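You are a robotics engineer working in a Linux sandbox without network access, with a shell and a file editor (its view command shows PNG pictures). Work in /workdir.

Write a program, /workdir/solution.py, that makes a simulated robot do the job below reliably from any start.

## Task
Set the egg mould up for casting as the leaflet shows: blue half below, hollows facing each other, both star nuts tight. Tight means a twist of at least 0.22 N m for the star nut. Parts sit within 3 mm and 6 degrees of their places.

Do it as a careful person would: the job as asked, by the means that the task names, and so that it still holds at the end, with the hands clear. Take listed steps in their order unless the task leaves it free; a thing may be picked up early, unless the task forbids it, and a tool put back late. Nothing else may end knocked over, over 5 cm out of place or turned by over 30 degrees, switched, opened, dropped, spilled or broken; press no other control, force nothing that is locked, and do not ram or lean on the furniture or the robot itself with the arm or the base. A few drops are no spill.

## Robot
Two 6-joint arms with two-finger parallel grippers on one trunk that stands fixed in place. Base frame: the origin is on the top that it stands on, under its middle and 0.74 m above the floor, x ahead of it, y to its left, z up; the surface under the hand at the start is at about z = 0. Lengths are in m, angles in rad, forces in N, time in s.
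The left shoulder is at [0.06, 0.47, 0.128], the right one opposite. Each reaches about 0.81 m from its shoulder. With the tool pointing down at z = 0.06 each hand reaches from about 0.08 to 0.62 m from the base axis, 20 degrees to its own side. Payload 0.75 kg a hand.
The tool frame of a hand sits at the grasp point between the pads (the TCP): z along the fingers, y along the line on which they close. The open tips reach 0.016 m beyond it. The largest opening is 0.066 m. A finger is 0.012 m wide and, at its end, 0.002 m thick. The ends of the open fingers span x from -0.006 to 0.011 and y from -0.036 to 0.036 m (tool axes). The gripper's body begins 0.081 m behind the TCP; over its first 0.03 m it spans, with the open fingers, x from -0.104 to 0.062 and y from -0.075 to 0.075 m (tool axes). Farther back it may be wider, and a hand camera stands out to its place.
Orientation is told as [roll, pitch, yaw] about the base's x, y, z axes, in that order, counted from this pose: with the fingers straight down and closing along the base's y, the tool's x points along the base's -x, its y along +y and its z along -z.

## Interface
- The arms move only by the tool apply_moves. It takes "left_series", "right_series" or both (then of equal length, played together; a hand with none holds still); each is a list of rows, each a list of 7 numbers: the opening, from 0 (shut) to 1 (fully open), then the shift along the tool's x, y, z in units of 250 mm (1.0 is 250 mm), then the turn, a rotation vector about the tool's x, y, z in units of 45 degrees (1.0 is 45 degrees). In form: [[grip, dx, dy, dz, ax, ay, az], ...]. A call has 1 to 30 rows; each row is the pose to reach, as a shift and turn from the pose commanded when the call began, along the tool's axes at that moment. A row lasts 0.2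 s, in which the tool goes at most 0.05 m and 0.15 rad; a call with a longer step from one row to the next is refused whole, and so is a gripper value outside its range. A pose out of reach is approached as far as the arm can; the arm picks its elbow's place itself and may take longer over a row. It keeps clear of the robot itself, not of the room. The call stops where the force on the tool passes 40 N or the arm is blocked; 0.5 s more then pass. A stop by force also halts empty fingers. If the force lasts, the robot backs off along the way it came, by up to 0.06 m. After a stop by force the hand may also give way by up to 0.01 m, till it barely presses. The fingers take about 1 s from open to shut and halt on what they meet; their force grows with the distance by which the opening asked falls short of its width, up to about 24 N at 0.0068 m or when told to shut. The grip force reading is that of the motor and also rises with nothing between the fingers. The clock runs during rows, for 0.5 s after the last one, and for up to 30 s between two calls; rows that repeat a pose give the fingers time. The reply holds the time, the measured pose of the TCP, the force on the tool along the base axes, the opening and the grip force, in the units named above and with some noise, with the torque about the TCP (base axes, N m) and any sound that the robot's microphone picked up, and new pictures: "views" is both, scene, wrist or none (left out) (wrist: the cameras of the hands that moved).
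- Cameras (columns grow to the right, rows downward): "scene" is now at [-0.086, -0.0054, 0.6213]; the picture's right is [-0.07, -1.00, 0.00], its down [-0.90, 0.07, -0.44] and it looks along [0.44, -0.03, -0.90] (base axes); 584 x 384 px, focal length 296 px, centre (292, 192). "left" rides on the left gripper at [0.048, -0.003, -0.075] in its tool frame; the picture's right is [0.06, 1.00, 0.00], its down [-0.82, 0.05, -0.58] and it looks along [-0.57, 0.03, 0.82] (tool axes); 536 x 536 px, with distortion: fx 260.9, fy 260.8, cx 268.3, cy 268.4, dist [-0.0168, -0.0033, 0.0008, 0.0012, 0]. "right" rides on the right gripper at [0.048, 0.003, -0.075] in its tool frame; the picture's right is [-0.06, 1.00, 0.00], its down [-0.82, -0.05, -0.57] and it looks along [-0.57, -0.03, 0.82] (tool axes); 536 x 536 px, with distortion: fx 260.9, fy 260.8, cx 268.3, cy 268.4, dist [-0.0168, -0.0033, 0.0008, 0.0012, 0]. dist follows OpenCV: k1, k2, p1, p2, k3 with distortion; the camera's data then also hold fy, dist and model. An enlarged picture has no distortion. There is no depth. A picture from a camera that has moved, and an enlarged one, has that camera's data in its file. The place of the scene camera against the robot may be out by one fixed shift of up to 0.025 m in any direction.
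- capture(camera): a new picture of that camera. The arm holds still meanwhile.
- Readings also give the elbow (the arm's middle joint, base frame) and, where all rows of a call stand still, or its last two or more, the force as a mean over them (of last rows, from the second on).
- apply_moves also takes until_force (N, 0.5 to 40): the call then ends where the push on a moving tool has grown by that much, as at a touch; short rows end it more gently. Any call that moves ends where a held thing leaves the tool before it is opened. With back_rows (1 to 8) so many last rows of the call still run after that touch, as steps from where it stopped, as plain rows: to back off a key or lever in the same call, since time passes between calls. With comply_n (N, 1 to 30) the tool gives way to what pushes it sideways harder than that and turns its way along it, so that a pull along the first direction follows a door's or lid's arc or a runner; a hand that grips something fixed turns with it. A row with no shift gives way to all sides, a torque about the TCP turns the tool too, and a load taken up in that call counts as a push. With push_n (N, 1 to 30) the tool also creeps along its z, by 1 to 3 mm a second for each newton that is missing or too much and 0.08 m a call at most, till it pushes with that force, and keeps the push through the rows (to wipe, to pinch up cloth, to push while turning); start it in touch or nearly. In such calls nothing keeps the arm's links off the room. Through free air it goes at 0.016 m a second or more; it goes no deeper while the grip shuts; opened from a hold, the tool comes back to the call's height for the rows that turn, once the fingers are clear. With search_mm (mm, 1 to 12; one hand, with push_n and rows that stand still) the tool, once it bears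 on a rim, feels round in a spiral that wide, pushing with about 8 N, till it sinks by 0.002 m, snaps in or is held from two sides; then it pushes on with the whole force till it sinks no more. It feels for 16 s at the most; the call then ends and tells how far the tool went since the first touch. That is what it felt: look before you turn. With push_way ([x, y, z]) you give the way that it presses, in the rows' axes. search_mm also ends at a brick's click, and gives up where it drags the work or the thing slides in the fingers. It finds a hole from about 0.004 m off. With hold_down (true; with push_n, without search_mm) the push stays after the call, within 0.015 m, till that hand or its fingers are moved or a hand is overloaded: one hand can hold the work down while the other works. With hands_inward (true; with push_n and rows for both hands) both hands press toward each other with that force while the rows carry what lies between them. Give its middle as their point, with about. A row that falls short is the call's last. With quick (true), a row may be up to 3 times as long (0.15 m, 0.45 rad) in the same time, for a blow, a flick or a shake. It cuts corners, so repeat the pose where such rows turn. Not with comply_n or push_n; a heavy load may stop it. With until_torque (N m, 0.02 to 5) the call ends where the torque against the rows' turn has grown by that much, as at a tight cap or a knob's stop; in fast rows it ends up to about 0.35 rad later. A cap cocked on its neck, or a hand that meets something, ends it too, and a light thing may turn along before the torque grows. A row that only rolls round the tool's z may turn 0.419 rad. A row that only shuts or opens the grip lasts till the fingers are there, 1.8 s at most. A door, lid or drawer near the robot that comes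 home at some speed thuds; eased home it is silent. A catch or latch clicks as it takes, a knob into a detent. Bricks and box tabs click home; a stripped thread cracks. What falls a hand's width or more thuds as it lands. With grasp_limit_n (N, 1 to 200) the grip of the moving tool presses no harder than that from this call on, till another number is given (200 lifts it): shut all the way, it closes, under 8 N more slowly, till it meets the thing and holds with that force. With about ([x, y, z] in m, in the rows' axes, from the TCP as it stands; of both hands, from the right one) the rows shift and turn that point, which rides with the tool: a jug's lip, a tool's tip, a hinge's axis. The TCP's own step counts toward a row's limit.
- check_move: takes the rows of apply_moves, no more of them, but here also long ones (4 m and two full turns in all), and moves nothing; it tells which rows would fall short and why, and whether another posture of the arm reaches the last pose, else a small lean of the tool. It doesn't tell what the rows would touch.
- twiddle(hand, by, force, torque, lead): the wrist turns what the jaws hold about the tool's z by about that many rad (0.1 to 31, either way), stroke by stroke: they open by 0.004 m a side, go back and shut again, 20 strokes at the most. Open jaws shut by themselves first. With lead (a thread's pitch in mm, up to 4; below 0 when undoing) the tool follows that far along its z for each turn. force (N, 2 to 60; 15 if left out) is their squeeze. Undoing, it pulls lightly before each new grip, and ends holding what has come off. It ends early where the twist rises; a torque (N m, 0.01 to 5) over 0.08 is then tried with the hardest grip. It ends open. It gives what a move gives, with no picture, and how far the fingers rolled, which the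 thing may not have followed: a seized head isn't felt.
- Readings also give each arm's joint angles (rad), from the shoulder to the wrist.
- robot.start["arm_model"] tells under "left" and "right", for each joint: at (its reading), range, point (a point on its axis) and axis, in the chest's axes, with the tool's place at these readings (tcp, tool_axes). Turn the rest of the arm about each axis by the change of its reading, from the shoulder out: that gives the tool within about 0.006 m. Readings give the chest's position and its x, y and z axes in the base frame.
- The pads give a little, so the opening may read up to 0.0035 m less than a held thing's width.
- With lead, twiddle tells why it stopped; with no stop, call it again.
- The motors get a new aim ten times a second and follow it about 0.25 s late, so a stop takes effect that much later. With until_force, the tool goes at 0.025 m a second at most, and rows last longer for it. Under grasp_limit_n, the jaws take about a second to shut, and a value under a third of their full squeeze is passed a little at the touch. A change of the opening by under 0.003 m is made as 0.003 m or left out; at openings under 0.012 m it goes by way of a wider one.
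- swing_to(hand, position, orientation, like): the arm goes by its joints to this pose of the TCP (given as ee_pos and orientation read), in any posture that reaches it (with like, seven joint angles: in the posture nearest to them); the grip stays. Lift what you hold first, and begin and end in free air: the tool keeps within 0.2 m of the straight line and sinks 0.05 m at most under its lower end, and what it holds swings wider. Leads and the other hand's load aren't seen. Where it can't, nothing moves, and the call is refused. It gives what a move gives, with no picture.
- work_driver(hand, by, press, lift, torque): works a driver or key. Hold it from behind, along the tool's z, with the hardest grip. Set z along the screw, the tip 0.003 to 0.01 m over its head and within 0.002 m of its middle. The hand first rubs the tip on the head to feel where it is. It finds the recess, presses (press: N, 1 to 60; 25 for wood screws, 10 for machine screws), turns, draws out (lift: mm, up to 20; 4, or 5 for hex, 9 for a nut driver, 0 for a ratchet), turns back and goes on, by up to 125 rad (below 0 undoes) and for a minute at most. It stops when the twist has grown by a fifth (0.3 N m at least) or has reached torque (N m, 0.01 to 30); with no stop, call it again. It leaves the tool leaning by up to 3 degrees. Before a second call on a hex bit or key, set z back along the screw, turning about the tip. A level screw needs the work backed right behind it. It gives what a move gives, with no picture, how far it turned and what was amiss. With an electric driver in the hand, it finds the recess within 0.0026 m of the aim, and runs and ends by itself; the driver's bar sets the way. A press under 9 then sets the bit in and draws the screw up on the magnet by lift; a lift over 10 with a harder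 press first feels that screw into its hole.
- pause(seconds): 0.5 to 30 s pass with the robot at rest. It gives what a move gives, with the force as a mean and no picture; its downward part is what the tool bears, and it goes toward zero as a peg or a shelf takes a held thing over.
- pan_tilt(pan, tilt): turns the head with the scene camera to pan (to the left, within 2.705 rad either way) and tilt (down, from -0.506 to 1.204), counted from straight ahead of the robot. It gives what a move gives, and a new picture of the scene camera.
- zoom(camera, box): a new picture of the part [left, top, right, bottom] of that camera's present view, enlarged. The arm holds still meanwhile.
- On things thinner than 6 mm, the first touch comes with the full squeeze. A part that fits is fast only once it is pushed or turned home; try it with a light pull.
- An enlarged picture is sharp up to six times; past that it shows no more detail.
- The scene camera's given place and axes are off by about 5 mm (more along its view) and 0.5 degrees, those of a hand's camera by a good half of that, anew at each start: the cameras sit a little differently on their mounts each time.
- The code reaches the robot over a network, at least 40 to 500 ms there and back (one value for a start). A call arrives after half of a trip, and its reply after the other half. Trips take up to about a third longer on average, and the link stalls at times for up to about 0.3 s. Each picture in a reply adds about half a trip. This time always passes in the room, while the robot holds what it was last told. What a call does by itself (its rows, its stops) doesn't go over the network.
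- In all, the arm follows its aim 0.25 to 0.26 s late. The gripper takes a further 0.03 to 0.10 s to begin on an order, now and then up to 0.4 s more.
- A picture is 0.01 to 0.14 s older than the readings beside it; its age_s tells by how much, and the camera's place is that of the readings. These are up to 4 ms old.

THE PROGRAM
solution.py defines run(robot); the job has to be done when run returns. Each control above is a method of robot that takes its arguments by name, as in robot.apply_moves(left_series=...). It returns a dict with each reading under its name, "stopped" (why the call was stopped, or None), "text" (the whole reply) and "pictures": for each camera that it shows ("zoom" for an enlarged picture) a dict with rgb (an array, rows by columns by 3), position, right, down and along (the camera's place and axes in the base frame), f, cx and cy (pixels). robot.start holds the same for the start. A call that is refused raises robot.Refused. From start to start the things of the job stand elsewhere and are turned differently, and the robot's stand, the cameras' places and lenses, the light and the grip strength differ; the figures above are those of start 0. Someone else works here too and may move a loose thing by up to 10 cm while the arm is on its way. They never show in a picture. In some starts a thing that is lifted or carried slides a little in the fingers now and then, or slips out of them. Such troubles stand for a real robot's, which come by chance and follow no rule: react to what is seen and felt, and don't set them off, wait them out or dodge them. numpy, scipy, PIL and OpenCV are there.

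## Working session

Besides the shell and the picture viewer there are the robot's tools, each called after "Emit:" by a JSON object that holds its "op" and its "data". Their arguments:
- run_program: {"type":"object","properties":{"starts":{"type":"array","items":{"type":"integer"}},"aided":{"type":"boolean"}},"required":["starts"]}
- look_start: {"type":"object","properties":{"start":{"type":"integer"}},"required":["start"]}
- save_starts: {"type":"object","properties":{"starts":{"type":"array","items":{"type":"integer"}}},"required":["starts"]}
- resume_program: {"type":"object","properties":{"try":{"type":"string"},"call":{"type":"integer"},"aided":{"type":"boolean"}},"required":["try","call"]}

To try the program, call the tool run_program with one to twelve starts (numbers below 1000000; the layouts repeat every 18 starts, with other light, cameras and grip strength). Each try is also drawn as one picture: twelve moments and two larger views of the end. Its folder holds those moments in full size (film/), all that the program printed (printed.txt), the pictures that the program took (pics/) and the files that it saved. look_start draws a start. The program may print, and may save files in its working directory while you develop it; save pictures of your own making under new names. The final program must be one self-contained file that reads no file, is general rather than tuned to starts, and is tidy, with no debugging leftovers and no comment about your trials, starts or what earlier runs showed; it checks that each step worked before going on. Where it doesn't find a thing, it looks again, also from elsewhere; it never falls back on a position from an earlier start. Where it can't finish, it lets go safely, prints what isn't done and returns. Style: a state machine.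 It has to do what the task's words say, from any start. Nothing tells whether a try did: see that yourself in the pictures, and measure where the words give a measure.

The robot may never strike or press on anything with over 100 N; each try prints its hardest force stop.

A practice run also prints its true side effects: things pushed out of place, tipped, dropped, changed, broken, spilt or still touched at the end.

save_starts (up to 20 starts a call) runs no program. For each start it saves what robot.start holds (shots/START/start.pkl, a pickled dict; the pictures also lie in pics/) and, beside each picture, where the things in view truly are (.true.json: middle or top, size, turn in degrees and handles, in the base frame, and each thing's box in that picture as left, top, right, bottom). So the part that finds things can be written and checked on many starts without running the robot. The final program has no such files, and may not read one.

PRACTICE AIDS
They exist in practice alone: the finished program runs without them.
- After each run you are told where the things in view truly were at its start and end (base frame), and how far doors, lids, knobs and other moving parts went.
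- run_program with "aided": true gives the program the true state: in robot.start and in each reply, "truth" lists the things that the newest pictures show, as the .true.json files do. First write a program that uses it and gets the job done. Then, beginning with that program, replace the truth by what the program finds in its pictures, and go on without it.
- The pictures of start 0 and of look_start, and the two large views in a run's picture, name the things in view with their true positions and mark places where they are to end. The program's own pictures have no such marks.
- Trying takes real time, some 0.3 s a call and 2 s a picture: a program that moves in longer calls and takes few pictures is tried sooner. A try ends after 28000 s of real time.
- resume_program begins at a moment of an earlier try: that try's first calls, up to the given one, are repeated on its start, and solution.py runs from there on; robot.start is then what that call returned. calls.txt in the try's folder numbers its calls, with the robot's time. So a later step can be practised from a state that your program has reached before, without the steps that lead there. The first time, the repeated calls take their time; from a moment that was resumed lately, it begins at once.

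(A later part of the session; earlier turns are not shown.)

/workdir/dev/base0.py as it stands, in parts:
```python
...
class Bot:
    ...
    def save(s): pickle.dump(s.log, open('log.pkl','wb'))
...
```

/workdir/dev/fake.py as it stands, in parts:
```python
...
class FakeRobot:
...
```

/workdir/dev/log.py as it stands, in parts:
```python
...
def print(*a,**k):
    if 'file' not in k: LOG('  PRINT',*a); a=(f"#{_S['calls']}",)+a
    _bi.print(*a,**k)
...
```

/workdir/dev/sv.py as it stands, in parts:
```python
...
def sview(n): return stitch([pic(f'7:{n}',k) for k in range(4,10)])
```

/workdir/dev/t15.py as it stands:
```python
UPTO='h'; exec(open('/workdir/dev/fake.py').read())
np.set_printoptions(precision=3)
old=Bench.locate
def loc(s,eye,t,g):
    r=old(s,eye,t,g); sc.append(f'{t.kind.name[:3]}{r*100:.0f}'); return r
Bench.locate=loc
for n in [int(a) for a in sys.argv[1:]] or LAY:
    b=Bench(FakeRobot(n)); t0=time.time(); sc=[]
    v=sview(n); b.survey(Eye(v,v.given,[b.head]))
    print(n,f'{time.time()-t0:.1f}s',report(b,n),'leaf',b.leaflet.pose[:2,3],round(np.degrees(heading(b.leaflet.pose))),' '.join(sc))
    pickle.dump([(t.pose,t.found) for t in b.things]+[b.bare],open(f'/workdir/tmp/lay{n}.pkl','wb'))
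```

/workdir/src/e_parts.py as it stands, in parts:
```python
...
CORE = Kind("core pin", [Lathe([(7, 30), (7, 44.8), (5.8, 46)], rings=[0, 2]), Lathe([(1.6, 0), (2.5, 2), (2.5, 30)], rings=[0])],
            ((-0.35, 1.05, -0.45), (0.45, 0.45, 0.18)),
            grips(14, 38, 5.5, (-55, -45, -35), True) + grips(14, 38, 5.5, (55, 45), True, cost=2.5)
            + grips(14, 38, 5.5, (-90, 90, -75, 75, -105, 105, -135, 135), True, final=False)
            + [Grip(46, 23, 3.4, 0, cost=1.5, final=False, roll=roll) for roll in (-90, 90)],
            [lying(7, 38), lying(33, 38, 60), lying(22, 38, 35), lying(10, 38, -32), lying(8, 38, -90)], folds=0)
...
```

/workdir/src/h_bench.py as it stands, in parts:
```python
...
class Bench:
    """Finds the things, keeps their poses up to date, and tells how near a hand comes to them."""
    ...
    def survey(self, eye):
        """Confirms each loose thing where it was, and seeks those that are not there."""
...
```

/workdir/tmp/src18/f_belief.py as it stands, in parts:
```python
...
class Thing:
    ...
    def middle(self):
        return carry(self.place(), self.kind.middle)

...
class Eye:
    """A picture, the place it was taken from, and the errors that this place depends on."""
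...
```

```bash
cd /workdir && cat src/h_bench.py
```

```text
# ---------------------------------------------------------------- the bench and the things on it

MAST = Lathe([(52, 0), (52, 8), (44, 9), (44, 25), (27, 26), (27, 110)], rings=[])
SHOULDER = Lathe([(107, 0), (107, 10), (84, 11), (84, 150), (60, 200)], rings=[])
TABLE = (-0.03, 0, 0), (0.3, 0.15, 0.08)
CELL = 2 * MM
GRID = np.dstack(np.meshgrid(np.arange(-0.06, 0.68, CELL), np.arange(-0.66, 0.6, CELL), indexing="ij"))


def stitch(pictures):
    """One view from enlarged pictures that were taken from one place."""
    f = pictures[0]["f"]
    low = np.min([np.array([-p["cx"], -p["cy"]]) * f / p["f"] for p in pictures], 0)
    high = np.max([(p["rgb"].shape[1::-1] - np.array([p["cx"], p["cy"]])) * f / p["f"] for p in pictures], 0)
    size = np.round(high - low).astype(int)
    canvas = np.zeros((size[1], size[0], 3), np.uint8)
    for p in pictures:
        k = f / p["f"]
        M = np.array([[k, 0, -low[0] - 0.5 - k * (p["cx"] - 0.5)], [0, k, -low[1] - 0.5 - k * (p["cy"] - 0.5)]])
        cv2.warpAffine(np.ascontiguousarray(p["rgb"][..., :3]), M, tuple(size), canvas, cv2.INTER_CUBIC, cv2.BORDER_TRANSPARENT)
    return View({**pictures[0], "rgb": canvas, "cx": -low[0], "cy": -low[1]})


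class Plan:
    """A picture as seen from straight above, with colours counted against the table's."""

    def __init__(self, eye, table, earlier=None):
        self.eye, self.earlier = eye, earlier
        light = np.log(eye.view.smooth + 6)
        pixels = self.pixels(0)
        self.inside = eye.view.within(pixels, 2)
        table = table & self.inside & (pixels[..., 1] < eye.view.size[1] * (0.5 if eye.arm else 1))
        if not table.any():
            raise Trouble("the table is not in sight")
        r, g, b = (light - np.median(sample(light, pixels)[table], 0)).transpose(2, 0, 1)
        self.tones = np.dstack([(r + g + b) / 3, r - b, g - (r + b) / 2])

    def pixels(self, level):
        return self.eye.view.project(carry(inv(self.eye.place()), np.dstack([GRID, np.full(GRID.shape[:2], level)])))

    def likeness(self, colour, level):
        """How well each cell matches the colour. Bright steel has none: it is what has changed, or is not table."""
        if colour is None and self.earlier is None:
            return self.inside - self.likeness(TABLE, level)
        tones = sample(self.tones, self.pixels(level))
        if colour is None:
            off = np.square(0.12 / (norm(tones - sample(self.earlier.tones, self.earlier.pixels(level))) + 1e-3))
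        else:
            off = np.square((tones[..., None, :] - colour[0]) / colour[1]).sum(-1).min(-1)
        return (self.inside / (1 + off ** 3)).astype(np.float32)

    def covered(self, things, level):
        """The cells in which the picture shows one of the things."""
        view = self.eye.view
        mask = np.zeros(view.size[::-1], np.uint8)
        for thing in things:
            outline = view.project(carry(self.eye.sight(thing)[0], thing.kind.points))
            cv2.fillConvexPoly(mask, cv2.convexHull(outline.astype(np.int32)), 1)
        return sample(cv2.dilate(mask, np.ones((7, 7))), self.pixels(level)) > 0

    def spots(self, kind, rest, count, known):
        """Where the kind's colour fills its outline best, leaving out the known things: (score, x, y, heading)."""
        face = carry(rest, [kind.face.low, kind.face.high])
        standing = is_standing(rest)
        level = face[:, 2].max() - 0.5 * MM if standing else face[:, 2].mean()
        like = self.likeness(kind.colour, level) * ~self.covered(known, level)
        apart = int((0.5 * level + 4 * MM) / CELL)
        half = int(norm(kind.face.high - kind.face.low) / 2 / CELL) + apart + 5
        patch = np.dstack(np.meshgrid(*[np.arange(-half, half + 1) * CELL] * 2, [level], indexing="ij")).reshape(-1, 3)
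        headings = np.arange(0, np.pi, 2.5 / half) if isinstance(kind.face, Slab) or kind is GUIDE else [0.0]
        best, turn = np.zeros_like(like), np.zeros_like(like)
        for a in headings:
            inside = kind.face.distance(carry(inv(flat(0, 0, a) @ rest), patch)).reshape(2 * half + 1, -1) < 0
            if kind is SPOUT and rest is not ORIGIN:        # once fallen it shows a round patch
                inside = norm(patch[:, :2]).reshape(inside.shape) < 0.8 * kind.high[0]
            away = cv2.distanceTransform(np.uint8(~inside), cv2.DIST_L2, 3)
            ring = (away > apart) & (away <= apart + 4)
            score = cv2.filter2D(like, -1, np.float32(inside / inside.sum() - ring / ring.sum()), borderType=cv2.BORDER_CONSTANT)
            best, turn = np.maximum(best, score), np.where(score > best, a, turn)
        for _ in range(count):
            i, j = np.unravel_index(best.argmax(), best.shape)
            if best[i, j] > 0.2:
                yield best[i, j], *GRID[i, j], turn[i, j]
            local = (GRID - GRID[i, j]) @ rot((0, 0, turn[i, j]))[:2, :2]
            best[(np.abs(local) < np.abs(carry(rest, kind.face.points)[:, :2]).max(0) + 8 * MM).all(-1)] = 0


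class Bench:
    """Finds the things, keeps their poses up to date, and tells how near a hand comes to them."""

    STOCK = (BLUE, PINK, BASE, LEAFLET, BLOCK, PLATE, JACKET, JACKET, GUIDE, GUIDE,
             SPOUT, SPOUT, SPACER, SPACER, NUT, NUT, CORE, CORE)
    CREEP = doubt(0.1, 0.1, 0.15, 0.1)      # how a thing moves in the fingers between two looks

    def __init__(self, robot):
        self.robot, self.belief = robot, Belief()
        self.arms = [Arm(robot, hand, self.belief) for hand in HANDS]
        self.head = Error(self.belief, doubt(13, 20, 0.7, 0.7))
        self.things = [Thing(self.belief, kind) for kind in self.STOCK]
        self.base, self.block, self.leaflet = (self.all(kind)[0] for kind in (BASE, BLOCK, LEAFLET))
        self.bare, self.first, self.mirages = np.zeros(GRID.shape[:2], bool), None, []

    def all(self, kind):
        return [thing for thing in self.things if thing.kind is kind]

    # -- single things in a picture

    def fit(self, eye, thing, slack=None):
        """Fits the thing in the picture, allowing for what is not known and for the slack in its pose."""
        guess, links = eye.sight(thing)
        prior = 1.5 * self.belief.variance(links) + thing.about_middle(doubt(0.5, 0.5, 0.2, 0.2), guess)
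        if slack is not None:
            prior += links[0][1] @ thing.about_middle(slack) @ links[0][1].T
        return Fit([eye.view], thing.body(), guess, prior, eye.in_front(thing, guess, self.things))

    def riders(self, thing):
        return [t for t in self.things if t.seat and thing is self.base]

    def loosen(self, thing, slack):
        self.belief.loosen(thing, thing.about_middle(slack), self.riders(thing))

    def accept(self, eye, thing, fit, slack=None):
        if slack is not None:
            self.loosen(thing, slack)
        noise = thing.about_middle(doubt(0.08, 0.15, 0.05, 0.03), fit.guess)
        depth = carry(fit.guess, thing.kind.middle) * 0.2 * MM / thing.kind.face.high[1]    # blur makes things look wider
        noise[:3, :3] += np.outer(depth, depth)
        self.belief.absorb(eye.sight(thing)[1], noise, fit)

    def observe(self, eye, thing, slack=None, jump=None, least=0.45):
        """Updates the thing's pose from the picture; false if it does not show there.

        jump: a wider slack, which holds only if the thing then fits clearly better or the narrow one is overstrained.
        """
        fit = self.fit(eye, thing, slack)
        if jump is not None and (fit.support < 0.9 or fit.surprise > 3):
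            wide = self.fit(eye, thing, jump)
            clearer = wide.support > fit.support + 0.1 and wide.evidence() > fit.evidence() + 4
            if wide.surprise < 3.2 and (clearer or fit.surprise > 3 and wide.support > fit.support - 0.03):
                fit, slack = wide, jump
        seen = bool(fit.support > least and fit.count >= 16 and fit.surprise < 5)
        if seen:
            self.accept(eye, thing, fit, slack)
        return seen

    def find_spin(self, eye, nut, slack):
        """Turns the nut's pose about its axis to where its lobes fit the picture best."""
        start, fits = nut.pose, []
        for turn in range(-24, 25, 12):
            nut.pose = start @ flat(0, 0, turn * DEG)
            fits.append((self.fit(eye, nut, slack).support, turn))
        nut.pose = start @ flat(0, 0, max(fits)[1] * DEG)

    def anchor(self, eye, things):
        """Fits the things as one, so that no small piece of a thing misleads a camera whose place is vague."""
        guess, links = eye.sight(things[0])
        body = [(solid, inv(guess) @ eye.sight(t)[0]) for t in things for solid, _ in t.kind.body]
        blockers = eye.blockers + [(solid, eye.sight(t)[0], 1.5 * MM) for t in self.things if t.arm for solid, _ in t.kind.body]
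        for slack in (doubt(0.3, 0.3, 0.1, 0.1), doubt(6, 6, 2, 2)):
            prior = self.belief.variance(links) + links[-1][1] @ slack @ links[-1][1].T
            fit = Fit([eye.view], body, guess, 1.5 * prior + doubt(0.7, 0.7, 0.2, 0.2), blockers)
            if fit.support > 0.5 and fit.count >= 25:
                self.belief.loosen(eye.errors[-1], slack)
                self.belief.absorb(links, doubt(1, 1, 0.5, 0.5), fit)
                return True
        return False

    def look(self, arm, focus=None, slack=None, jump=None):
        """Updates all that is near the arm's camera, large things first, and gives those that showed."""
        eye = arm.eye()
        near = sorted((t for t in self.things if t.found and not t.arm and t.kind is not LEAFLET
                       and (t is focus or norm(t.middle() - arm.tool()[:3, 3]) < 0.12 + t.kind.radius)),
                      key=lambda t: -t.kind.radius)
        seen = [arm.load] if arm.load and self.observe(eye, arm.load, self.CREEP, arm.slide()) else []
        loose = [t for t in near if not t.seat and t is not self.base]
        if near and (self.anchor(eye, near) or 0 < len(loose) < len(near) and self.anchor(eye, loose)):
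            for t in near:
                if t is focus and t.kind is NUT and slack is not None:
                    self.find_spin(eye, t, slack)
                usual = None if t.seat else doubt(0.3, 0, 0, 0.1)
                if self.observe(eye, t, *((slack, jump) if t is focus else (usual,))):
                    seen.append(t)
        return seen

    # -- into the hand and out of it

    def take_up(self, arm, thing, T, grip):
        """The shut fingers have centred the thing, which lay at T, and set it square between them."""
        hold = inv(T) @ arm.tool()
        pinch = carry(grip.tool, grip.pinch)
        R = inv(hold)[:3, :3]
        across = R @ grip.tool[:3, 1]
        R = rot(np.cross(across, (0, 1, 0))) @ R
        held = pose(carry(inv(hold), pinch) * (1, 0, 1) - R @ pinch, R)
        J = lever(carry(held, pinch), held[:3, 3])
        self.belief.derive(thing, held, J @ spread(1.2 * MM, 0.3 * MM, 1.2 * MM, 1.5 * DEG, 2 * DEG, 1 * DEG) @ J.T)
        thing.arm, arm.load = arm, thing

    def attach(self, thing, T, host):
        self.belief.derive(thing, T, thing.about_middle(doubt(0.55, 0.4, 0.4, 0.35), T), [(host, lever(host.pose[:3, 3], T[:3, 3]))])

    def lay_down(self, thing, T, seat=None):
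        if seat:
            self.attach(thing, T, *self.all(seat.host))
            seat.thing = thing
        else:
            self.belief.derive(thing, T, thing.about_middle(doubt(3, 0.2, 0.5, 4), T))
        if thing.arm:
            thing.arm.load = None
        thing.arm, thing.seat = None, seat

    def unseat(self, thing):
        if thing.seat:
            thing.seat.thing, thing.seat.stops, thing.seat = None, 0, None

    def lose(self, thing):
        """The thing is no longer where it was; most likely it has fallen straight down."""
        self.unseat(thing)
        self.lay_down(thing, shifted(thing.place(), -UP * self.fall(thing)))
        thing.found, thing.hints = False, [(thing.pose, doubt(6, 4, 6, 6))]

    def doubt_sighting(self, thing):
        """The thing is not as it seemed to be; the same sight of it counts for less from now on."""
        self.mirages.append((thing.kind, thing.pose))
        self.lose(thing)

    # -- the whole table from the head

    def head_eye(self, points, zoom):
        """One view of all the points, put together from pictures that are enlarged so many times."""
        whole = View(self.robot.pan_tilt(pan=0.0, tilt=0.95)["pictures"]["scene"])
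        self.belief.loosen(self.head, doubt(0.3, 0.3, 0.1, 0.1))
        corners = whole.project(carry(inv(nudge(whole.given, self.head.value())), points))
        size = (whole.size / zoom).astype(int)
        low, high = np.clip(corners.min(0), 0, whole.size - size), np.minimum(corners.max(0), whole.size)
        starts = [np.linspace(a, b - n, max(1, int(np.ceil((b - a) / n)))).astype(int) for a, b, n in zip(low, high, size)]
        view = stitch([self.robot.zoom(camera="scene", box=[int(v) for v in (x, y, *size + (x, y))])["pictures"]["zoom"]
                       for x in starts[0] for y in starts[1]])
        return Eye(view, view.given, [self.head])

    def suppose(self, eye, thing, T, cov):
        """Puts the thing where the picture suggests; an error in the camera's place slides it along the table."""
        ray = T[:3, 3] - eye.place()[:3, 3]
        slide = np.diag([1.0, 1, 1, 0, 0, 1])
        slide[:3, 2] -= ray / ray[2]
        J = slide @ lever(eye.pivot, T[:3, 3])
        if self.riders(thing) and T[:3, 0] @ thing.pose[:3, 0] < 0:
            T = T @ flat(0, 0, np.pi)
        moved = T @ inv(thing.pose)
        self.belief.derive(thing, T, thing.about_middle(cov, T), [(error, J) for error in eye.errors])
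        for rider in self.riders(thing):
            self.attach(rider, moved @ rider.pose, thing)

    def guesses(self, plan, kind, fallen):
        """Poses that a thing of this kind may have, each with its covariance and its score for colour.

        fallen: those on top of other things or leaning on them, rather than those on the table or in the block.
        """
        if kind is GUIDE and not fallen:
            for y in (-27, 27) if self.block.found else ():
                yield self.block.pose @ pose(np.array([-68, y, 4]) * MM), doubt(0.7, 0.5, 1.2, 0), 1.0
            return
        camera = plan.eye.place()[:3, 3]
        own = [t for thing in self.all(kind) if not thing.seat for t in [thing] + self.riders(thing)]
        known = [t for t in self.things if t.found and not t.arm and (t.kind is kind or not isinstance(t.kind.face, Slab))]
        for rest in kind.rests if self.first else kind.rests[:1]:
            standing, propped = is_standing(rest), is_propped(rest)
            turns = {0: [0], 1: [0, 180], 2: [0], 6: [0, 15, 30, 45]}[kind.folds] if standing or kind is GUIDE else range(0, 360, 20)
            cov = doubt(3, 2 if propped else 0.2, 7 if propped else 0.15 if standing else 1.5, 8 if len(turns) > 2 else 2)
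            for score, x, y, heading in plan.spots(kind, rest, 3 + self.STOCK.count(kind), known):
                if any(hidden(solid, carry(inv(T), [(x, y, 0.01)]), carry(inv(T), camera), 0)[0] for solid, T in self.fixtures()):
                    continue
                score = min(1.0, 2 * score)
                for T in (flat(x, y, heading + turn * DEG) @ rest for turn in turns):
                    room = self.clearances(carry(T, kind.points), ignore=own).min()
                    if fallen and not propped and room < (20 * MM if kind.folds == 2 else -2 * MM):
                        for perch in self.perches(kind, T, (camera - T[:3, 3]) / camera[2], own):
                            yield perch, doubt(4, 4, 5, 5), 0.9 * score
                    elif (not fallen or kind is GUIDE) and room > -8 * MM and (room < 6 * MM or not propped):
                        if kind is not LEAFLET or T[0, 1] > 0.7:
                            yield T, cov, score

    def perches(self, kind, T, ray, ignore):
        """Poses, up the line of sight from T, in which a thing would lie on others; a long one lies aslant."""
        if kind.folds != 2:
            while self.headroom(T, kind, ignore) < -2 * MM:
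                T = shifted(T, ray * 3 * MM)
            yield T
            return
        foot = lattice(kind.low / MM, (*kind.high[:2] / MM, 0), 10)
        for rise in np.arange(6, 105, 6) * MM:
            here = shifted(T, ray * rise)
            ground = self.relief(carry(here, foot), ignore)
            pitch, roll, height = linprog((0, 0, 1), -np.c_[foot[:, :2], np.ones(len(foot))], -ground, bounds=(None, None)).x
            if height > 2 * MM and abs(height - rise) < 5 * MM:
                yield here @ pose(UP * (height - rise), rot((np.arctan(roll), -np.arctan(pitch), 0)))

    def locate(self, eye, thing, guesses):
        """Takes the guess that fits the picture best and that no other thing of the kind has taken."""
        face = (thing.kind.face.low + thing.kind.face.high) / 2
        taken = [carry(other.place(), face) for other in self.all(thing.kind) if other.found]
        best, last = (0.0, None, None), thing.pose
        for T, cov, colour in guesses:
            colour *= 0.7 ** sum(kind is thing.kind and norm((T - other)[:3] @ (0, 0, kind.height, 1)) < 0.015
                                 and T[:3, 2] @ other[:3, 2] > 0.95 for kind, other in self.mirages)
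            if colour > best[0] and all(norm(carry(T, face) - c) > 12 * MM for c in taken):
                self.suppose(eye, thing, T, cov)
                fit = self.fit(eye, thing)
                score = colour * fit.support * fit.count / (fit.count + 10) * (1 - 0.02 * fit.surprise ** 2)
                best = max(best, (score, T, cov), key=lambda b: b[0])
        if best[0] > 0.35:
            self.suppose(eye, thing, *best[1:])
            thing.found = self.observe(eye, thing)
        if thing.found:
            thing.hints = []
        else:
            self.suppose(eye, thing, last, doubt(3, 0.2, 0.5, 4))
        return best[0]

    def seek(self, plan):
        """Seeks the things that are not found; those that the hands have lost may lie anywhere."""
        for kind in dict.fromkeys(thing.kind for thing in self.things if not thing.found and not thing.seat):
            missing = [thing for thing in self.all(kind) if not thing.found and not thing.seat]
            guesses = list(self.guesses(plan, kind, False))
            if kind.grips and self.first:
                guesses += self.guesses(plan, kind, True)
            for thing in missing:
                self.locate(plan.eye, thing, guesses + [(T, cov, 0.8) for T, cov in thing.hints])

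    def survey(self, eye):
        """Confirms each loose thing where it was, and seeks those that are not there."""
        plan = Plan(eye, (np.abs(GRID - (0.3, 0)) < (0.22, 0.35)).all(-1), self.first)
        for thing in self.things:
            if thing.found and not thing.arm and not thing.seat:
                thing.found = self.observe(eye, thing, doubt(1.5, 0.1, 0.1, 1), least=0.55) or thing is self.leaflet
        self.seek(plan)
        self.first = self.first or plan
        self.bare = cv2.medianBlur(np.uint8(plan.likeness(TABLE, 0) > 0.5), 7) > 0

    def scan(self, arm):
        """Seeks the things that are not found with a hand's camera."""
        eye = arm.eye()
        known = [t for t in self.things if t.found and not t.arm and t is not self.leaflet]
        if known:
            self.anchor(eye, known)
        self.seek(Plan(eye, self.bare))

    # -- obstacles

    def fixtures(self):
        found = [(MAST, ORIGIN)] + [(SHOULDER, flat(*arm.chain.shoulder[:2])) for arm in self.arms]
        return found + [(LEAFLET_STAND, self.leaflet.pose)] * self.leaflet.found

    def clearances(self, points, girth=0.0, ignore=()):
        """The distances, up to 3 cm, from balls round the points to each thing and fixture."""
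        girth, found = np.broadcast_to(girth, len(points)), [0.03]
        things = [(t.kind, t.pose) for t in self.things if t.found and not t.arm and t not in ignore]
        for solid, T in self.fixtures() + things:
            p = carry(inv(T), points)
            near = (np.maximum(solid.low - p, p - solid.high).max(1) - girth) < 0.03
            if near.any():
                found.append((solid.distance(p[near]) - girth[near]).min())
        return np.array(found)

    def headroom(self, T, kind, ignore):
        """How far a thing of the kind at T would be from the table and from all else."""
        points = carry(T, kind.points)
        return min(points[:, 2].min(), self.clearances(points, ignore=ignore).min())

    def relief(self, points, ignore):
        """The height of the things that stand at each of the points."""
        levels = np.arange(0, 110, 3) * MM
        columns = np.dstack(np.broadcast_arrays(points[:, :1], points[:, 1:2], levels))
        filled = np.zeros(columns.shape[:2], bool)
        for t in self.things:
            if t.found and not t.arm and t not in ignore and norm((points - t.middle())[:, :2]).min() < t.kind.radius:
                filled |= t.kind.distance(carry(inv(t.pose), columns)) < 1.5 * MM
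        return (filled * levels).max(1)

    def fall(self, thing):
        """How far the thing is above what lies under it."""
        drop = 0.0
        while self.headroom(shifted(thing.place(), -UP * drop), thing.kind, [thing]) > 1.5 * MM:
            drop += MM
        return drop
```

```bash
cd /workdir && cat src/i_plan.py dev/log.py; timeout 500 python3 dev/t15.py 0 9 12 2>&1 | tail -70
```

```text
# ---------------------------------------------------------------- choosing grips and ways

PALM = np.vstack([lattice((-15, -72, -102), (15, 72, -84)), lattice((43, -15, -92), (59, 15, -78)),
                  lattice((-101, -22, -152), (-58, 22, -111)), lattice((-30, -32, -197), (30, 32, -108))])
FINGER = np.array([(x, y, z) for z in range(16, -81, -8)
                   for x in np.linspace(np.interp(z, (-45, 16), (-23, -1)), np.interp(z, (-52, -24, 16), (29, 17, 9)), 4)
                   for y in (np.interp(z, (-38, 16), (5, 0)), np.interp(z, (-38, 16), (27, 2)))]) * MM
RISE = 45 * MM          # a hand comes down on a thing, and lifts it, by this much


def hand_shape(width):
    """Balls that fill the hand at an opening: their middles in the tool's axes, and their radii."""
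    finger = FINGER + (0, width / 2, 0)
    girth = np.interp(FINGER[:, 2], (-0.04, 0.008), (4 * MM, 0))
    return np.vstack([finger, finger * (1, -1, 1), PALM]), np.r_[girth, girth, np.full(len(PALM), 9 * MM)]


def laden_shape(arm):
    """The same for a hand as it is now, with what it holds."""
    points, girth = hand_shape(max(arm.width, arm.opening))
    load = carry(arm.load.pose, arm.load.kind.points) if arm.load else np.zeros((0, 3))
    return np.vstack([points, load]), np.r_[girth, np.zeros(len(load))]


def levelled(kind, T):
    """A round thing's pose, spun about its axis so that its y lies level."""
    if kind.folds or is_standing(T):
        return T
    return T @ flat(0, 0, np.arctan2(-T[2, 1], -T[2, 0]))


class Stance:
    """An arm's tool at a thing: the thing's turn about its own axis, the opening to come with, and the cost."""

    def __init__(self, arm=None, grip=None, turn=None, tool=None, width=0.0, cost=np.inf):
        self.arm, self.grip, self.turn, self.tool, self.width, self.cost = arm, grip, turn, tool, width, cost


class Site:
    """A pose at which a thing is taken up or put down. Knows the best stance there for each arm and grip."""

    def __init__(self, planner, thing, T, rise=RISE, give=0.0):
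        """rise: how far the way up from it has to be free; give: how much tighter than true it may seem."""
        self.planner, self.thing, self.pose, self.rise, self.give, self.known = planner, thing, T, rise, give, {}

    def stance(self, arm, grip):
        if (arm, grip) not in self.known:
            self.known[arm, grip] = self.best(arm, grip, grip.tool)
        return self.known[arm, grip]

    def best(self, arm, grip, hold):
        """hold: the tool's pose in the thing's axes."""
        turns = self.thing.kind.turns
        tools = self.pose @ turns @ hold
        room = np.minimum(arm.room(tools), arm.room(pose(UP * self.rise) @ tools))
        lean = np.arccos(np.clip(-tools[:, 2, 2], -1, 1))
        costs = (lean / 0.75) ** 2 + 1.5 * np.clip(1 - room / 0.35, 0, 1) ** 2 + 10 * tools[:, 2, 1] ** 2
        costs[(room < 0.06) | (lean > 62 * DEG) | (np.abs(tools[:, 2, 1]) > 0.55)] = np.inf
        for other, T, penalty in self.planner.shunned:
            costs[(other is arm) & (norm((tools - T)[:, :3] @ (0, 0.1, -0.1, 1)) < 0.025)] += penalty
        costs[costs > 12] = np.inf
        best = Stance()
        for k in np.argsort(costs):
            for spare, extra in ((14 * MM, 0.0), (7 * MM, 0.5)):
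                if costs[k] + extra < best.cost:
                    width = min(grip.width + spare, FULL_OPENING)
                    cost = costs[k] + extra + self.crowding(tools[k], width)
                    best = min(best, Stance(arm, grip, turns[k], tools[k], width, cost), key=lambda s: s.cost)
        return best

    def crowding(self, tool, width):
        points, girth = hand_shape(width)
        points = carry(tool, points)
        if (points[:, 2] - girth).min() < -0.5 * MM - self.give:
            return np.inf
        swept = np.vstack([points + UP * h for h in (0, 0.4 * self.rise, self.rise)])
        room = self.planner.bench.clearances(swept, np.tile(girth, 3), [self.thing])
        return np.inf if room.min() < -self.give else np.square(np.clip(1 - room / (8 * MM), 0, 1)).sum()


class Planner:
    """Finds how a thing gets to its seat: in one go, or by way of a spot on the table where it is taken anew."""

    def __init__(self, bench):
        self.bench, self.shunned = bench, []

    def leg(self, start, end, final):
        """The cheapest way from one site to another: its cost and the stance to take the thing with."""
        best = (np.inf, None)
        for arm in self.bench.arms:
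            for grip in start.thing.kind.grips:
                if (grip.final or not final) and grip.cost + start.stance(arm, grip).cost < best[0]:
                    cost = grip.cost + start.stance(arm, grip).cost + end.stance(arm, grip).cost
                    best = min(best, (cost, start.stance(arm, grip)), key=lambda b: b[0])
        return best

    def start(self, thing):
        """The site where the thing lies."""
        thing.pose = levelled(thing.kind, thing.pose)
        sunk = -self.bench.headroom(thing.pose, thing.kind, [thing])
        return Site(self, thing, thing.pose, give=np.clip(sunk, 0, 3 * MM))

    def spots(self, thing):
        rests = [rest for rest in thing.kind.rests if rest[2, 2] > -0.1 and not is_propped(rest)]
        return [spot for rest in rests for spot in self.spots_for(thing, rest)]

    def spots_for(self, thing, rest, count=24):
        """Free spots on the table for the thing, the roomiest and the nearest to both arms first."""
        kind, found = thing.kind, []
        headings = [0] if len(kind.turns) > 2 and is_standing(rest) else range(0, 360 // max(1, kind.folds), 30)
        free = np.ones(GRID.shape[:2], np.uint8)
        for other in self.bench.things:
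            if other.found and not other.arm and other is not thing:
                corners = (carry(other.pose, other.kind.points)[:, 1::-1] - GRID[0, 0, ::-1]) / CELL
                cv2.fillConvexPoly(free, cv2.convexHull(corners.astype(np.int32)), 0)
        room = cv2.distanceTransform(free & self.bench.bare, cv2.DIST_L2, 3) * CELL
        for x in np.arange(0.08, 0.46, 0.02):
            for y in np.arange(-0.36, 0.37, 0.02):
                for heading in headings:
                    T = flat(x, y, heading * DEG) @ rest
                    cells = np.round((carry(T, kind.points[::3])[:, :2] - GRID[0, 0]) / CELL).astype(int)
                    least = room[tuple(cells.clip(0, np.array(room.shape) - 1).T)].min()
                    if least > 15 * MM:
                        found.append((np.hypot(x - 0.17, y) - 6 * min(least, 0.04), T))
        chosen = []
        for _, T in sorted(found, key=lambda f: f[0]):
            if len(chosen) < count and all(norm(gap(T, other) * (1, 1, 1, 0, 0, 0.1)) > 0.05 for other in chosen):
                chosen.append(T)
        return [Site(self, thing, T) for T in chosen]

    def route(self, start, seat):
        """The cost, the stance to take the thing with and the site to bring it to."""
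        best = (*self.leg(start, seat, True), seat)
        if best[0] > 3.5:
            for spot in self.spots(start.thing):
                cost, stance = self.leg(start, spot, False)
                if cost + 3 < best[0]:
                    best = min(best, (cost + 3 + self.leg(spot, seat, True)[0], stance, spot), key=lambda b: b[0])
        return best

    def lookout(self, point):
        """An arm, and its tool's pose from which its camera looks down on the point; None if there is none."""
        points, girth = hand_shape(FULL_OPENING)
        found = []
        for arm in self.bench.arms:
            for lean in (20, 0, -20):
                for heading in range(0, 360, 30):
                    R = rot((0, 0, heading * DEG)) @ rot((0, lean * DEG, 0)) @ DOWN
                    T = pose(point - R @ carry(arm.mount, (0, -0.05, 0.27)), R)
                    if arm.room(T) > 0.15 and self.bench.clearances(carry(T, points), girth).min() > 0.02 and T[2, 3] > 0.07:
                        found.append((lean / 40 + min(arm.room(T), 0.5), arm, T))
        return max(found, key=lambda f: f[0])[1:] if found else None

    def sidestep(self, arm):
        """The first move of a lift: none, or a slanted one where the load would meet something that overhangs it."""
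        points, girth = laden_shape(arm)
        points = carry(arm.tool(), points)

        def room(step):
            places = [step * 0.5, step] + [np.r_[step[:2], z] for z in np.arange(12 * MM, RISE, 6 * MM)]
            return min(min(self.bench.clearances(points + place, girth).min() for place in places), 4 * MM)

        straight = room(np.zeros(3))
        if straight > 2 * MM:
            return np.zeros(3)
        steps = [np.r_[way * size, 8] * MM for size in (6, 11, 16) for way in circle(12)]
        best = max(steps, key=lambda step: room(step) - 0.05 * norm(step))
        return best if room(best) > straight + 2.5 * MM else np.zeros(3)

    def way(self, arm, goal):
        """Joint angles from where the arm is to the goal, lifted no more than keeps the hand and its load clear."""
        points, girth = laden_shape(arm)

        def room(q):
            p = carry(nudge(arm.chain.tool(q), arm.fixed.value()), points)
            return min(self.bench.clearances(p, girth).min(), (p[:, 2] - girth).min())

        ends = [(arm.chain.tool(q)[:3, 3], room(q)) for q in (arm.q, goal)]
        best = (-np.inf, None)
        for lift in (0, 0.08, 0.16, 0.25, 0.35, 0.5):
            up = np.array([0, -lift, 0, 0, 0, 0])
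            knots = [arm.q, arm.q + up, goal + up, goal] if lift else [arm.q, goal]
            path = [q for a, b in zip(knots[:-1], knots[1:]) for q in arm.chain.between(a, b)]
            spare = min(room(q) - min(20 * MM, *(r - 2 * MM + 0.2 * norm(arm.chain.tool(q)[:3, 3] - p) for p, r in ends))
                        for q in path)
            best = max(best, (spare, path), key=lambda b: b[0])
            if spare >= 0:
                break
        if best[0] < -12 * MM:
            raise Trouble(f"the {arm.hand} arm has no free way")
        return best[1]


# ======== dev logging
import time as _time
_L=open('log.txt','w'); _S={'n':0,'clock':0,'truth':None,'img':None,'eye':None,'calls':0}
np.set_printoptions(precision=1,suppress=True,linewidth=200,floatmode='fixed')
def LOG(*a): print(*a,file=_L,flush=True)
def _d(d): return f'{d[:3]*1e3}{np.degrees(d[3:])}'
def _flush():
    if _S['img'] is not None: cv2.imwrite(f"v{_S['n']:03d}.jpg",_S['img'][...,::-1],[1,88])
    _S['img']=None
def _draw(eye,thing,fit,ok):
    if _S['eye'] is not eye:
        _flush(); _S['eye']=eye; _S['n']+=1; _S['sc']=2 if eye.arm else 1
        _S['img']=cv2.resize(eye.view.rgb,None,fx=_S['sc'],fy=_S['sc'],interpolation=cv2.INTER_CUBIC)
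    if _S['img'] is None: return
    p=carry(fit.pose,fit.outline(fit.pose)[0])
    for u in eye.view.project(p[p[:,2]>0.01]):
        u=(u+0.5)*_S['sc']-0.5
        if abs(u).max()<5000: cv2.circle(_S['img'],(int(u[0]*16),int(u[1]*16)),20,((255,255,0) if thing.arm else (0,255,0)) if ok else (255,0,0),-1,cv2.LINE_AA,4)
_fit=Bench.fit
def _f(s,eye,t,*a,**k):
    f=_fit(s,eye,t,*a,**k); _S['fits'].append(f); return f
Bench.fit=_f; _S['fits']=[]; _S['all']=[]; _S['caps']=0
_acc=Bench.accept
def _ac(s,eye,t,f,*a,**k):
    _S['fit']=f; _acc(s,eye,t,f,*a,**k)
    if eye.arm: _S['all'].append((_S['caps'],t.kind.name,bool(t.arm),bool(t.seat),f.pose,f.support,f.count,eye.arm.mount,eye.arm.opening))
Bench.accept=_ac
_obs=Bench.observe
def _o(s,eye,t,*a,**k):
    _S['fits']=[]; _S['fit']=None; r=_obs(s,eye,t,*a,**k); f=_S['fit'] or _S['fits'][0]
    if f is not _S['fits'][0]: LOG(f"    JUMP from s{_S['fits'][0].support:.2f}")
    _draw(eye,t,f,r); d=gap(f.pose,f.guess)
    R=eye.place()[:3,:3] if not t.arm else t.arm.mount[:3,:3]
    if f.count>=20 or t.arm: LOG(f"    v{_S['n']} {'held ' if t.arm else ''}{t.kind.name} {'ok' if r else 'NO'} s{f.support:.2f} n{f.count} u{f.surprise:.1f} {_d(axes(R)@d)}")
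    return r
Bench.observe=_o
_anc=Bench.anchor
def _a(s,eye,things):
    g=eye.sight(things[0])[0]; r=_anc(s,eye,things); d=gap(eye.sight(things[0])[0],g)
    if not r or norm(d[:3])>2e-3: LOG('    anchor',r,len(things),_d(d))
    if not r: _S['eye']=eye; _flush(); _S['n']+=1; _S['sc']=2; _S['img']=cv2.resize(eye.view.rgb,None,fx=2,fy=2)
    return r
Bench.anchor=_a
def _brief(r,h):
    return {a.replace(h,''):b for a,b in r.items() if b is not None and not a.startswith(({'left':'right','right':'left'}[h],'chest','head','text','truth','pictures','clock')) and not any(w in a for w in ('joint','elbow','mean','grip_f','orient','ee_pos'))}
class _R:
    def __init__(s,r): s._r=r; s.start=r.start; s.Refused=r.Refused
    def __getattr__(s,n):
        f=getattr(s._r,n)
        def g(**k):
            r=f(**k); _S['calls']+=1; _S['clock']=r.get('clock',_S['clock'])
            if n=='capture' and k['camera']!='scene': _S['caps']+=1
            if r.get('truth'): _S['truth']=r['truth']
            if r.get('stopped'): LOG('    STOPPED',n,r['stopped'])
            if r.get('sound'): LOG('    SOUND',r['sound'])
            if n=='check_move' and any('short' in a for a in r): LOG('    CHECK',len(list(k.values())[0]),[b for a,b in r.items() if 'short' in a])
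            if 'push_n' in k or 'until_torque' in k or 'until_force' in k: LOG('    PUSH',{a:b for a,b in k.items() if 'series' not in a and a!='push_way'},_brief(r,'left' if 'left_series' in k else 'right'))
            if n=='twiddle': LOG('    twiddle',k,_brief(r,k['hand']))
            return r
        return g
def _wrap(name):
    f=getattr(Job,name)
    def g(s,*a,**k):
        LOG(f"{name} #{_S['calls']} t{_S['clock']:.0f}", *( [s.stance.arm.hand,s.thing.kind.name,'seat' if s.seat else 'relay',f"lean {np.degrees(np.arccos(-s.stance.tool[2,2])):.0f}",s.thing.middle()*1e3] if name=='approach' else []))
        try: return f(s,*a,**k)
        except Exception as e: LOG('  EXC',repr(e)); raise
        finally: _flush()
    g.__name__=name; setattr(Job,name,g)
for _n in 'survey approach descend grasp carry_over put_down sight align insert start_nut screw back_off release withdraw finish recover search leave reroute report inspect push_home'.split():
    if hasattr(Job,_n): _wrap(_n)
_line=Arm.line
def _l(s,T,*a,**k):
    d0=gap(T,s.tool()); _line(s,T,*a,**k); LOG(f"      line {_d(d0)} left {_d(gap(T,s.tool()))}"+(' press' if k.get('press') else ''))
Arm.line=_l
_fing=Arm.fingers
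def _g(s,w,*a,**k):
    T=s.read; r=_fing(s,w,*a,**k); LOG(f"      fingers {w*1e3:.0f} -> {s.opening*1e3:.1f} moved {_d(gap(s.read,T))}"); return r
Arm.fingers=_g
_h=Job.height
def _hh(s):
    r=_h(s)
    if r!=_S.get('h'): LOG(f'      height {r*1e3:.1f}')
    _S['h']=r; return r
Job.height=_hh
import pickle as _pk
_G=[k for k in globals().values() if isinstance(k,Kind)]; _G+=[g for k in _G for g in k.grips]
def _save(job):
    class P(_pk.Pickler):
        def persistent_id(s,o):
            if o is job.robot: return 'robot'
            if isinstance(o,Plan): return 'plan'
            if isinstance(o,Kind): return 'K'+o.name
            if isinstance(o,Grip): return next(f'G{k.name}|{i}' for k in _G if isinstance(k,Kind) for i,g in enumerate(k.grips) if g is o)
            if isinstance(o,type) and o.__name__ in globals() and globals()[o.__name__] is o and o.__module__==Job.__module__: return 'C'+o.__name__
    with open(f"ck{_S['calls']}.pkl",'wb') as f: P(f).dump(job.__dict__)
    p=job.bench.first
    if p and not _S.get('first'):
        _S['first']=1; v=p.eye.view; _pk.dump((v.rgb,v.f,v.centre,v.given),open('first.pkl','wb'))
def _load(path,robot):
    K={k.name:k for k in _G if isinstance(k,Kind)}
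    class U(_pk.Unpickler):
        def persistent_load(s,i):
            if i=='robot': return robot
            if i=='plan': return True
            if i[0]=='K': return K[i[1:]]
            if i[0]=='C': return globals()[i[1:]]
            a,b=i[1:].split('|'); return K[a].grips[min(int(b),len(K[a].grips)-1)]
    job=Job.__new__(Job); job.__dict__.update(U(open(path,'rb')).load())
    if job.bench.first:
        rgb,f,c,G=_pk.load(open(path.rsplit('/',1)[0]+'/first.pkl','rb'))
        v=View(dict(rgb=rgb,f=f[0],cx=c[0]+.5,cy=c[1]+.5,position=G[:3,3],right=G[:3,0],down=G[:3,1],along=G[:3,2]))
        job.bench.first=Plan(Eye(v,v.given,[job.bench.head]),(np.abs(GRID-(0.3,0))<(0.22,0.35)).all(-1))
    return job
def _ck(name):
    f=getattr(Job,name)
    def g(s,*a,**k):
        _save(s); return f(s,*a,**k)
    g.__name__=name; setattr(Job,name,g)
for _n in ('approach','sight','survey','inspect'):
    if hasattr(Job,_n): _ck(_n)
_loc=Bench.locate
def _lc(s,eye,t,g):
    r=_loc(s,eye,t,g)
    if s.first or not t.found: LOG(f"    LOCATE {t.kind.name} {t.found} {r:.2f} of {len(g)} at {t.middle()*1e3} tilt {np.degrees(np.arccos(np.clip(t.pose[2,2],-1,1))):.0f}")
    return r
Bench.locate=_lc
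import builtins as _bi
def print(*a,**k):
    if 'file' not in k: LOG('  PRINT',*a); a=(f"#{_S['calls']}",)+a
    _bi.print(*a,**k)
RESUME=None
_run=run
def run(robot):
    t0=_time.time()
    try:
        if RESUME:
            job=_load(RESUME[0],_R(robot)); _S['calls']=RESUME[1]; first=getattr(job,RESUME[2]); sv=Job.survey
            def once(s):
                Job.survey=sv; return first()
            Job.survey=once; job.run()
        else: _run(_R(robot))
    finally: _flush(); LOG('end',_S['calls'],_S['clock'],'real',round(_time.time()-t0)); _pk.dump(_S['all'],open('fits.pkl','wb'))
0 25.1s scale 1.0006 rms 0.4 leaf [ 0.51  -0.035] -89 blu92 pin81 bas84 lea68 pin89 cla89 jac79 jac76 gui63 gui64 spo84 spo74 spa78 spa78 sta75 sta75 cor74 cor69
9 18.5s scale 0.9994 rms 0.3 MISSING core pin; leaf [ 0.481 -0.007] -85 blu90 pin91 bas82 lea70 pin89 cla92 jac80 jac78 gui62 gui60 spo79 spo78 spa78 spa77 sta80 sta76 cor67 cor0
12 23.4s scale 1.0002 rms 0.6 leaf [ 0.564 -0.128] -88 blu91 pin92 bas84 lea69 pin92 cla90 jac85 jac77 gui62 gui61 spo78 spo66 spa79 spa76 sta78 sta73 cor68 cor63
```

```bash
cd /workdir && cat dev/t15.py; cat dev/util.py; ls; ls runs 2>/dev/null | tail -30
```

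```text
UPTO='h'; exec(open('/workdir/dev/fake.py').read())
np.set_printoptions(precision=3)
old=Bench.locate
def loc(s,eye,t,g):
    r=old(s,eye,t,g); sc.append(f'{t.kind.name[:3]}{r*100:.0f}'); return r
Bench.locate=loc
for n in [int(a) for a in sys.argv[1:]] or LAY:
    b=Bench(FakeRobot(n)); t0=time.time(); sc=[]
    v=sview(n); b.survey(Eye(v,v.given,[b.head]))
    print(n,f'{time.time()-t0:.1f}s',report(b,n),'leaf',b.leaflet.pose[:2,3],round(np.degrees(heading(b.leaflet.pose))),' '.join(sc))
    pickle.dump([(t.pose,t.found) for t in b.things]+[b.bare],open(f'/workdir/tmp/lay{n}.pkl','wb'))
import glob, json, pickle, sys, time
from PIL import Image
def load_src(upto='z'):
    code=''
    for f in sorted(glob.glob('/workdir/src/*.py')):
        if f.split('/')[-1][0] <= upto: code+=open(f).read()
    return code
def rundir(n): n=str(n).split(':'); return sorted(glob.glob(f'/workdir/runs/{int(n[0]):03d}_'+('start'+n[1] if len(n)>1 else '*')))[0]
def loadpic(path):
    d=json.load(open(path[:-4]+'.json')); d['rgb']=np.array(Image.open(path).convert('RGB')); return d
def pic(n,k,cam=''): return loadpic(sorted(glob.glob(f'{rundir(n)}/pics/{k:03d}_{cam}*.png'))[0])
def overlay(view, body, T, blockers=(), sc=2, img=None, col=(0,255,0)):
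    if img is None: img=cv2.resize(view.rgb,None,fx=sc,fy=sc,interpolation=cv2.INTER_CUBIC)
    p,t=visible_edges([(s,T@pl) for s,pl in body],blockers)
    for u in view.project(p):
        u=(u+0.5)*sc-0.5
        if abs(u).max()<5000: cv2.circle(img,(int(u[0]*16),int(u[1]*16)),16,col,-1,cv2.LINE_AA,4)
    return img
def tile(ims,cols,path='/workdir/tmp/a.png'):
    h=max(i.shape[0] for i in ims); w=max(i.shape[1] for i in ims)
    W=np.zeros((h*((len(ims)+cols-1)//cols),w*cols,3),np.uint8)
    for k,i in enumerate(ims): W[(k//cols)*h:(k//cols)*h+i.shape[0],(k%cols)*w:(k%cols)*w+i.shape[1]]=i
    Image.fromarray(W).save(path)
import numpy as np, cv2
np.set_printoptions(precision=4,suppress=True,linewidth=200)
def dimfit(make, dims, free, data, its=6, reach=(2.5,2,1.5,1,.7,.5), show=True):
    """data: list of [views, T, prior, blockers]"""
    from scipy.spatial import cKDTree
    dims=dict(dims)
    G=[d[1] for d in data]
    Ts=[Fit(d[0],make(**dims),d[1],d[2],d[3]).pose for d in data]
    for it in range(its):
        b0=make(**dims); bs=[make(**{**dims,k:dims[k]+0.01}) for k in free]
        n=len(free); H=np.eye(n)*0.1; g=np.zeros(n); keep=[]
        for (views,_,prior,bl),T,G0 in zip(data,Ts,G):
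            p,t=visible_edges([(s,T@pl) for s,pl in b0],bl)
            trees=[]
            for b in bs:
                q=np.vstack([carry(T@pl,s.edges(inv(T@pl)[:3,3])[0]) for s,pl in b]); trees.append((q,cKDTree(q)))
            A=[];r=[];w=[]
            for v in views:
                tr=Trace(v,p,t,T[:3,3])
                if len(tr.pixels)<5: continue
                rc=reach[min(it,len(reach)-1)]
                off,c=v.edges_near(tr.pixels,tr.normals,max(rc*MM*np.median(tr.scale),1.5+rc))
                D=np.stack([((v.project(q[k.query(tr.points)[1]])-tr.pixels)*tr.normals).sum(1)/0.01 for q,k in trees],1)
                D=np.where(np.abs(D)>3*tr.scale[:,None]*MM,0,D)
                nz=np.hypot(0.3,0.08*MM*tr.scale)
                A.append(np.c_[D,tr.across]/nz[:,None]); r.append(off/nz); w.append(c/(1+(off/nz/(6*rc))**2))
            A=np.vstack(A);r=np.concatenate(r);w=np.concatenate(w)*0.3
            Hh=(A.T*w)@A; gg=(A.T*w)@r; S=np.linalg.inv(prior); Hh[n:,n:]+=S; gg[n:]-=S@gap(T,G0)
            K=np.linalg.inv(Hh[n:,n:]); H+=Hh[:n,:n]-Hh[:n,n:]@K@Hh[n:,:n]; g+=gg[:n]-Hh[:n,n:]@K@gg[n:]; keep.append((K,gg[n:],Hh[n:,:n]))
        d=np.linalg.solve(H,g)
        for k,x in zip(free,d): dims[k]+=x
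        Ts=[nudge(T,K@(a-B@d)) for T,(K,a,B) in zip(Ts,keep)]
    print({k:(round(float(dims[k]),2),round(float(s),2)) for k,s in zip(free,np.sqrt(np.diag(np.linalg.inv(H))))})
    return dims,Ts
def ori(r): 
    from scipy.spatial.transform import Rotation
    return Rotation.from_euler('xyz',r).as_matrix()@np.diag([-1.,1,-1])
__pycache__
dev
pics
runs
shots
solution.py
src
start0
tmp
007_start17
007_start3
007_start4
007_start5
007_start6
007_start9
008_start6
009_start12
010_start0
011_start0
011_start1
011_start3
011_start4
012_start0
012_start12
013_start0
013_start12
014_start0
014_start12
015_start0
015_start12
016_start0
016_start12
016_start3
017_start0
018_start108
018_start109
018_start111
018_start120
019_start108
```

```bash
cd /workdir && cat dev/fake.py | head -50; cat > dev/t40.py <<'E'
UPTO='h'; exec(open('/workdir/dev/fake.py').read())
old=Bench.locate
def loc(s,eye,t,g):
    r=old(s,eye,t,g)
    if t.kind is CORE:
        print(r,len(g),sorted({(round(c,2),tuple((T[:2,3]*1e3).round(-1))) for T,_,c in g})[::-1][:8])
    return r
Bench.locate=loc
n=int(sys.argv[1])
b=Bench(FakeRobot(n)); v=sview(n); b.survey(Eye(v,v.given,[b.head]))
print([ (t.kind.name,t.found,(t.middle()*1e3).round()) for t in b.things])
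Image.fromarray(v.rgb).save('/workdir/tmp/a.png')
E
python3 dev/t40.py 9
```

```text
exec(open('/workdir/dev/sv.py').read().replace("load_src('e')","load_src(UPTO)").replace("def stitch","def stitch_old"))
class FakeRobot:
    class Refused(Exception): pass
    def __init__(s,n): s.start=pickle.load(open(f'/workdir/shots/{n%18}/start.pkl','rb'))
def report(b,n):
    tr=truth(n); s=''
    pairs=[]
    for t in b.things:
        c=[(norm(carry(T,k.middle)-t.middle()),T) for k,T in tr if k is t.kind]
        if not t.found: s+=f' MISSING {t.kind.name};'
        elif c: pairs.append((t,min(c,key=lambda x:x[0])[1]))
    A=np.array([t.middle()[:2] for t,T in pairs]); B=np.array([carry(T,t.kind.middle)[:2] for t,T in pairs])
    M,_=cv2.estimateAffinePartial2D(A*1e3,B*1e3); e=norm(A*1e3@M[:,:2].T+M[:,2]-B*1e3)
    for (t,T),x in zip(pairs,e):
        ang=np.degrees(np.arccos(np.clip(t.pose[:3,2]@T[:3,2],-1,1)))
        yaw=np.degrees(wrap(heading(t.pose)-heading(T),2*np.pi/t.kind.folds)) if t.kind.folds and t.kind is not NUT else 0
        if (x>2.5 or ang>5 or abs(yaw)>2) and len([1 for k,_ in tr if k is t.kind])==b.STOCK.count(t.kind): s+=f' {t.kind.name} off {x:.1f}mm {ang:.0f} {yaw:.0f};'
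    return f'scale {np.hypot(*M[0,:2]):.4f} rms {np.sqrt(np.median(e**2)):.1f}'+s
0.670429644485189 18 [(1.0, (np.float64(180.0), np.float64(-110.0))), (1.0, (np.float64(170.0), np.float64(-90.0))), (1.0, (np.float64(170.0), np.float64(-100.0))), (1.0, (np.float64(170.0), np.float64(-120.0))), (1.0, (np.float64(170.0), np.float64(-140.0))), (1.0, (np.float64(160.0), np.float64(-80.0))), (1.0, (np.float64(160.0), np.float64(-140.0))), (1.0, (np.float64(140.0), np.float64(-70.0)))]
0.0 18 [(1.0, (np.float64(180.0), np.float64(-110.0))), (1.0, (np.float64(170.0), np.float64(-90.0))), (1.0, (np.float64(170.0), np.float64(-100.0))), (1.0, (np.float64(170.0), np.float64(-120.0))), (1.0, (np.float64(170.0), np.float64(-140.0))), (1.0, (np.float64(160.0), np.float64(-80.0))), (1.0, (np.float64(160.0), np.float64(-140.0))), (1.0, (np.float64(140.0), np.float64(-70.0)))]
[('blue half', True, array([119., 113.,  11.])), ('pink half', True, array([310., 202.,  11.])), ('base', True, array([277., -12.,  50.])), ('leaflet', True, array([481.,  -7.,   0.])), ('pin block', True, array([ 288., -325.,   12.])), ('clamp plate', True, array([381., -13.,   5.])), ('jacket', True, array([ 453., -340.,   11.])), ('jacket', True, array([459., 357.,  10.])), ('guide pin', True, array([ 260., -257.,   30.])), ('guide pin', True, array([ 314., -257.,   30.])), ('spout', True, array([ 152., -350.,   25.])), ('spout', True, array([ 181., -189.,   25.])), ('spacer', True, array([ 332., -192.,    4.])), ('spacer', True, array([172., -15.,   4.])), ('star nut', True, array([133., 286.,   9.])), ('star nut', True, array([  87., -210.,    9.])), ('core pin', True, array([ 129., -100.,    7.])), ('core pin', False, array([ 0.,  0., 23.]))]
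```

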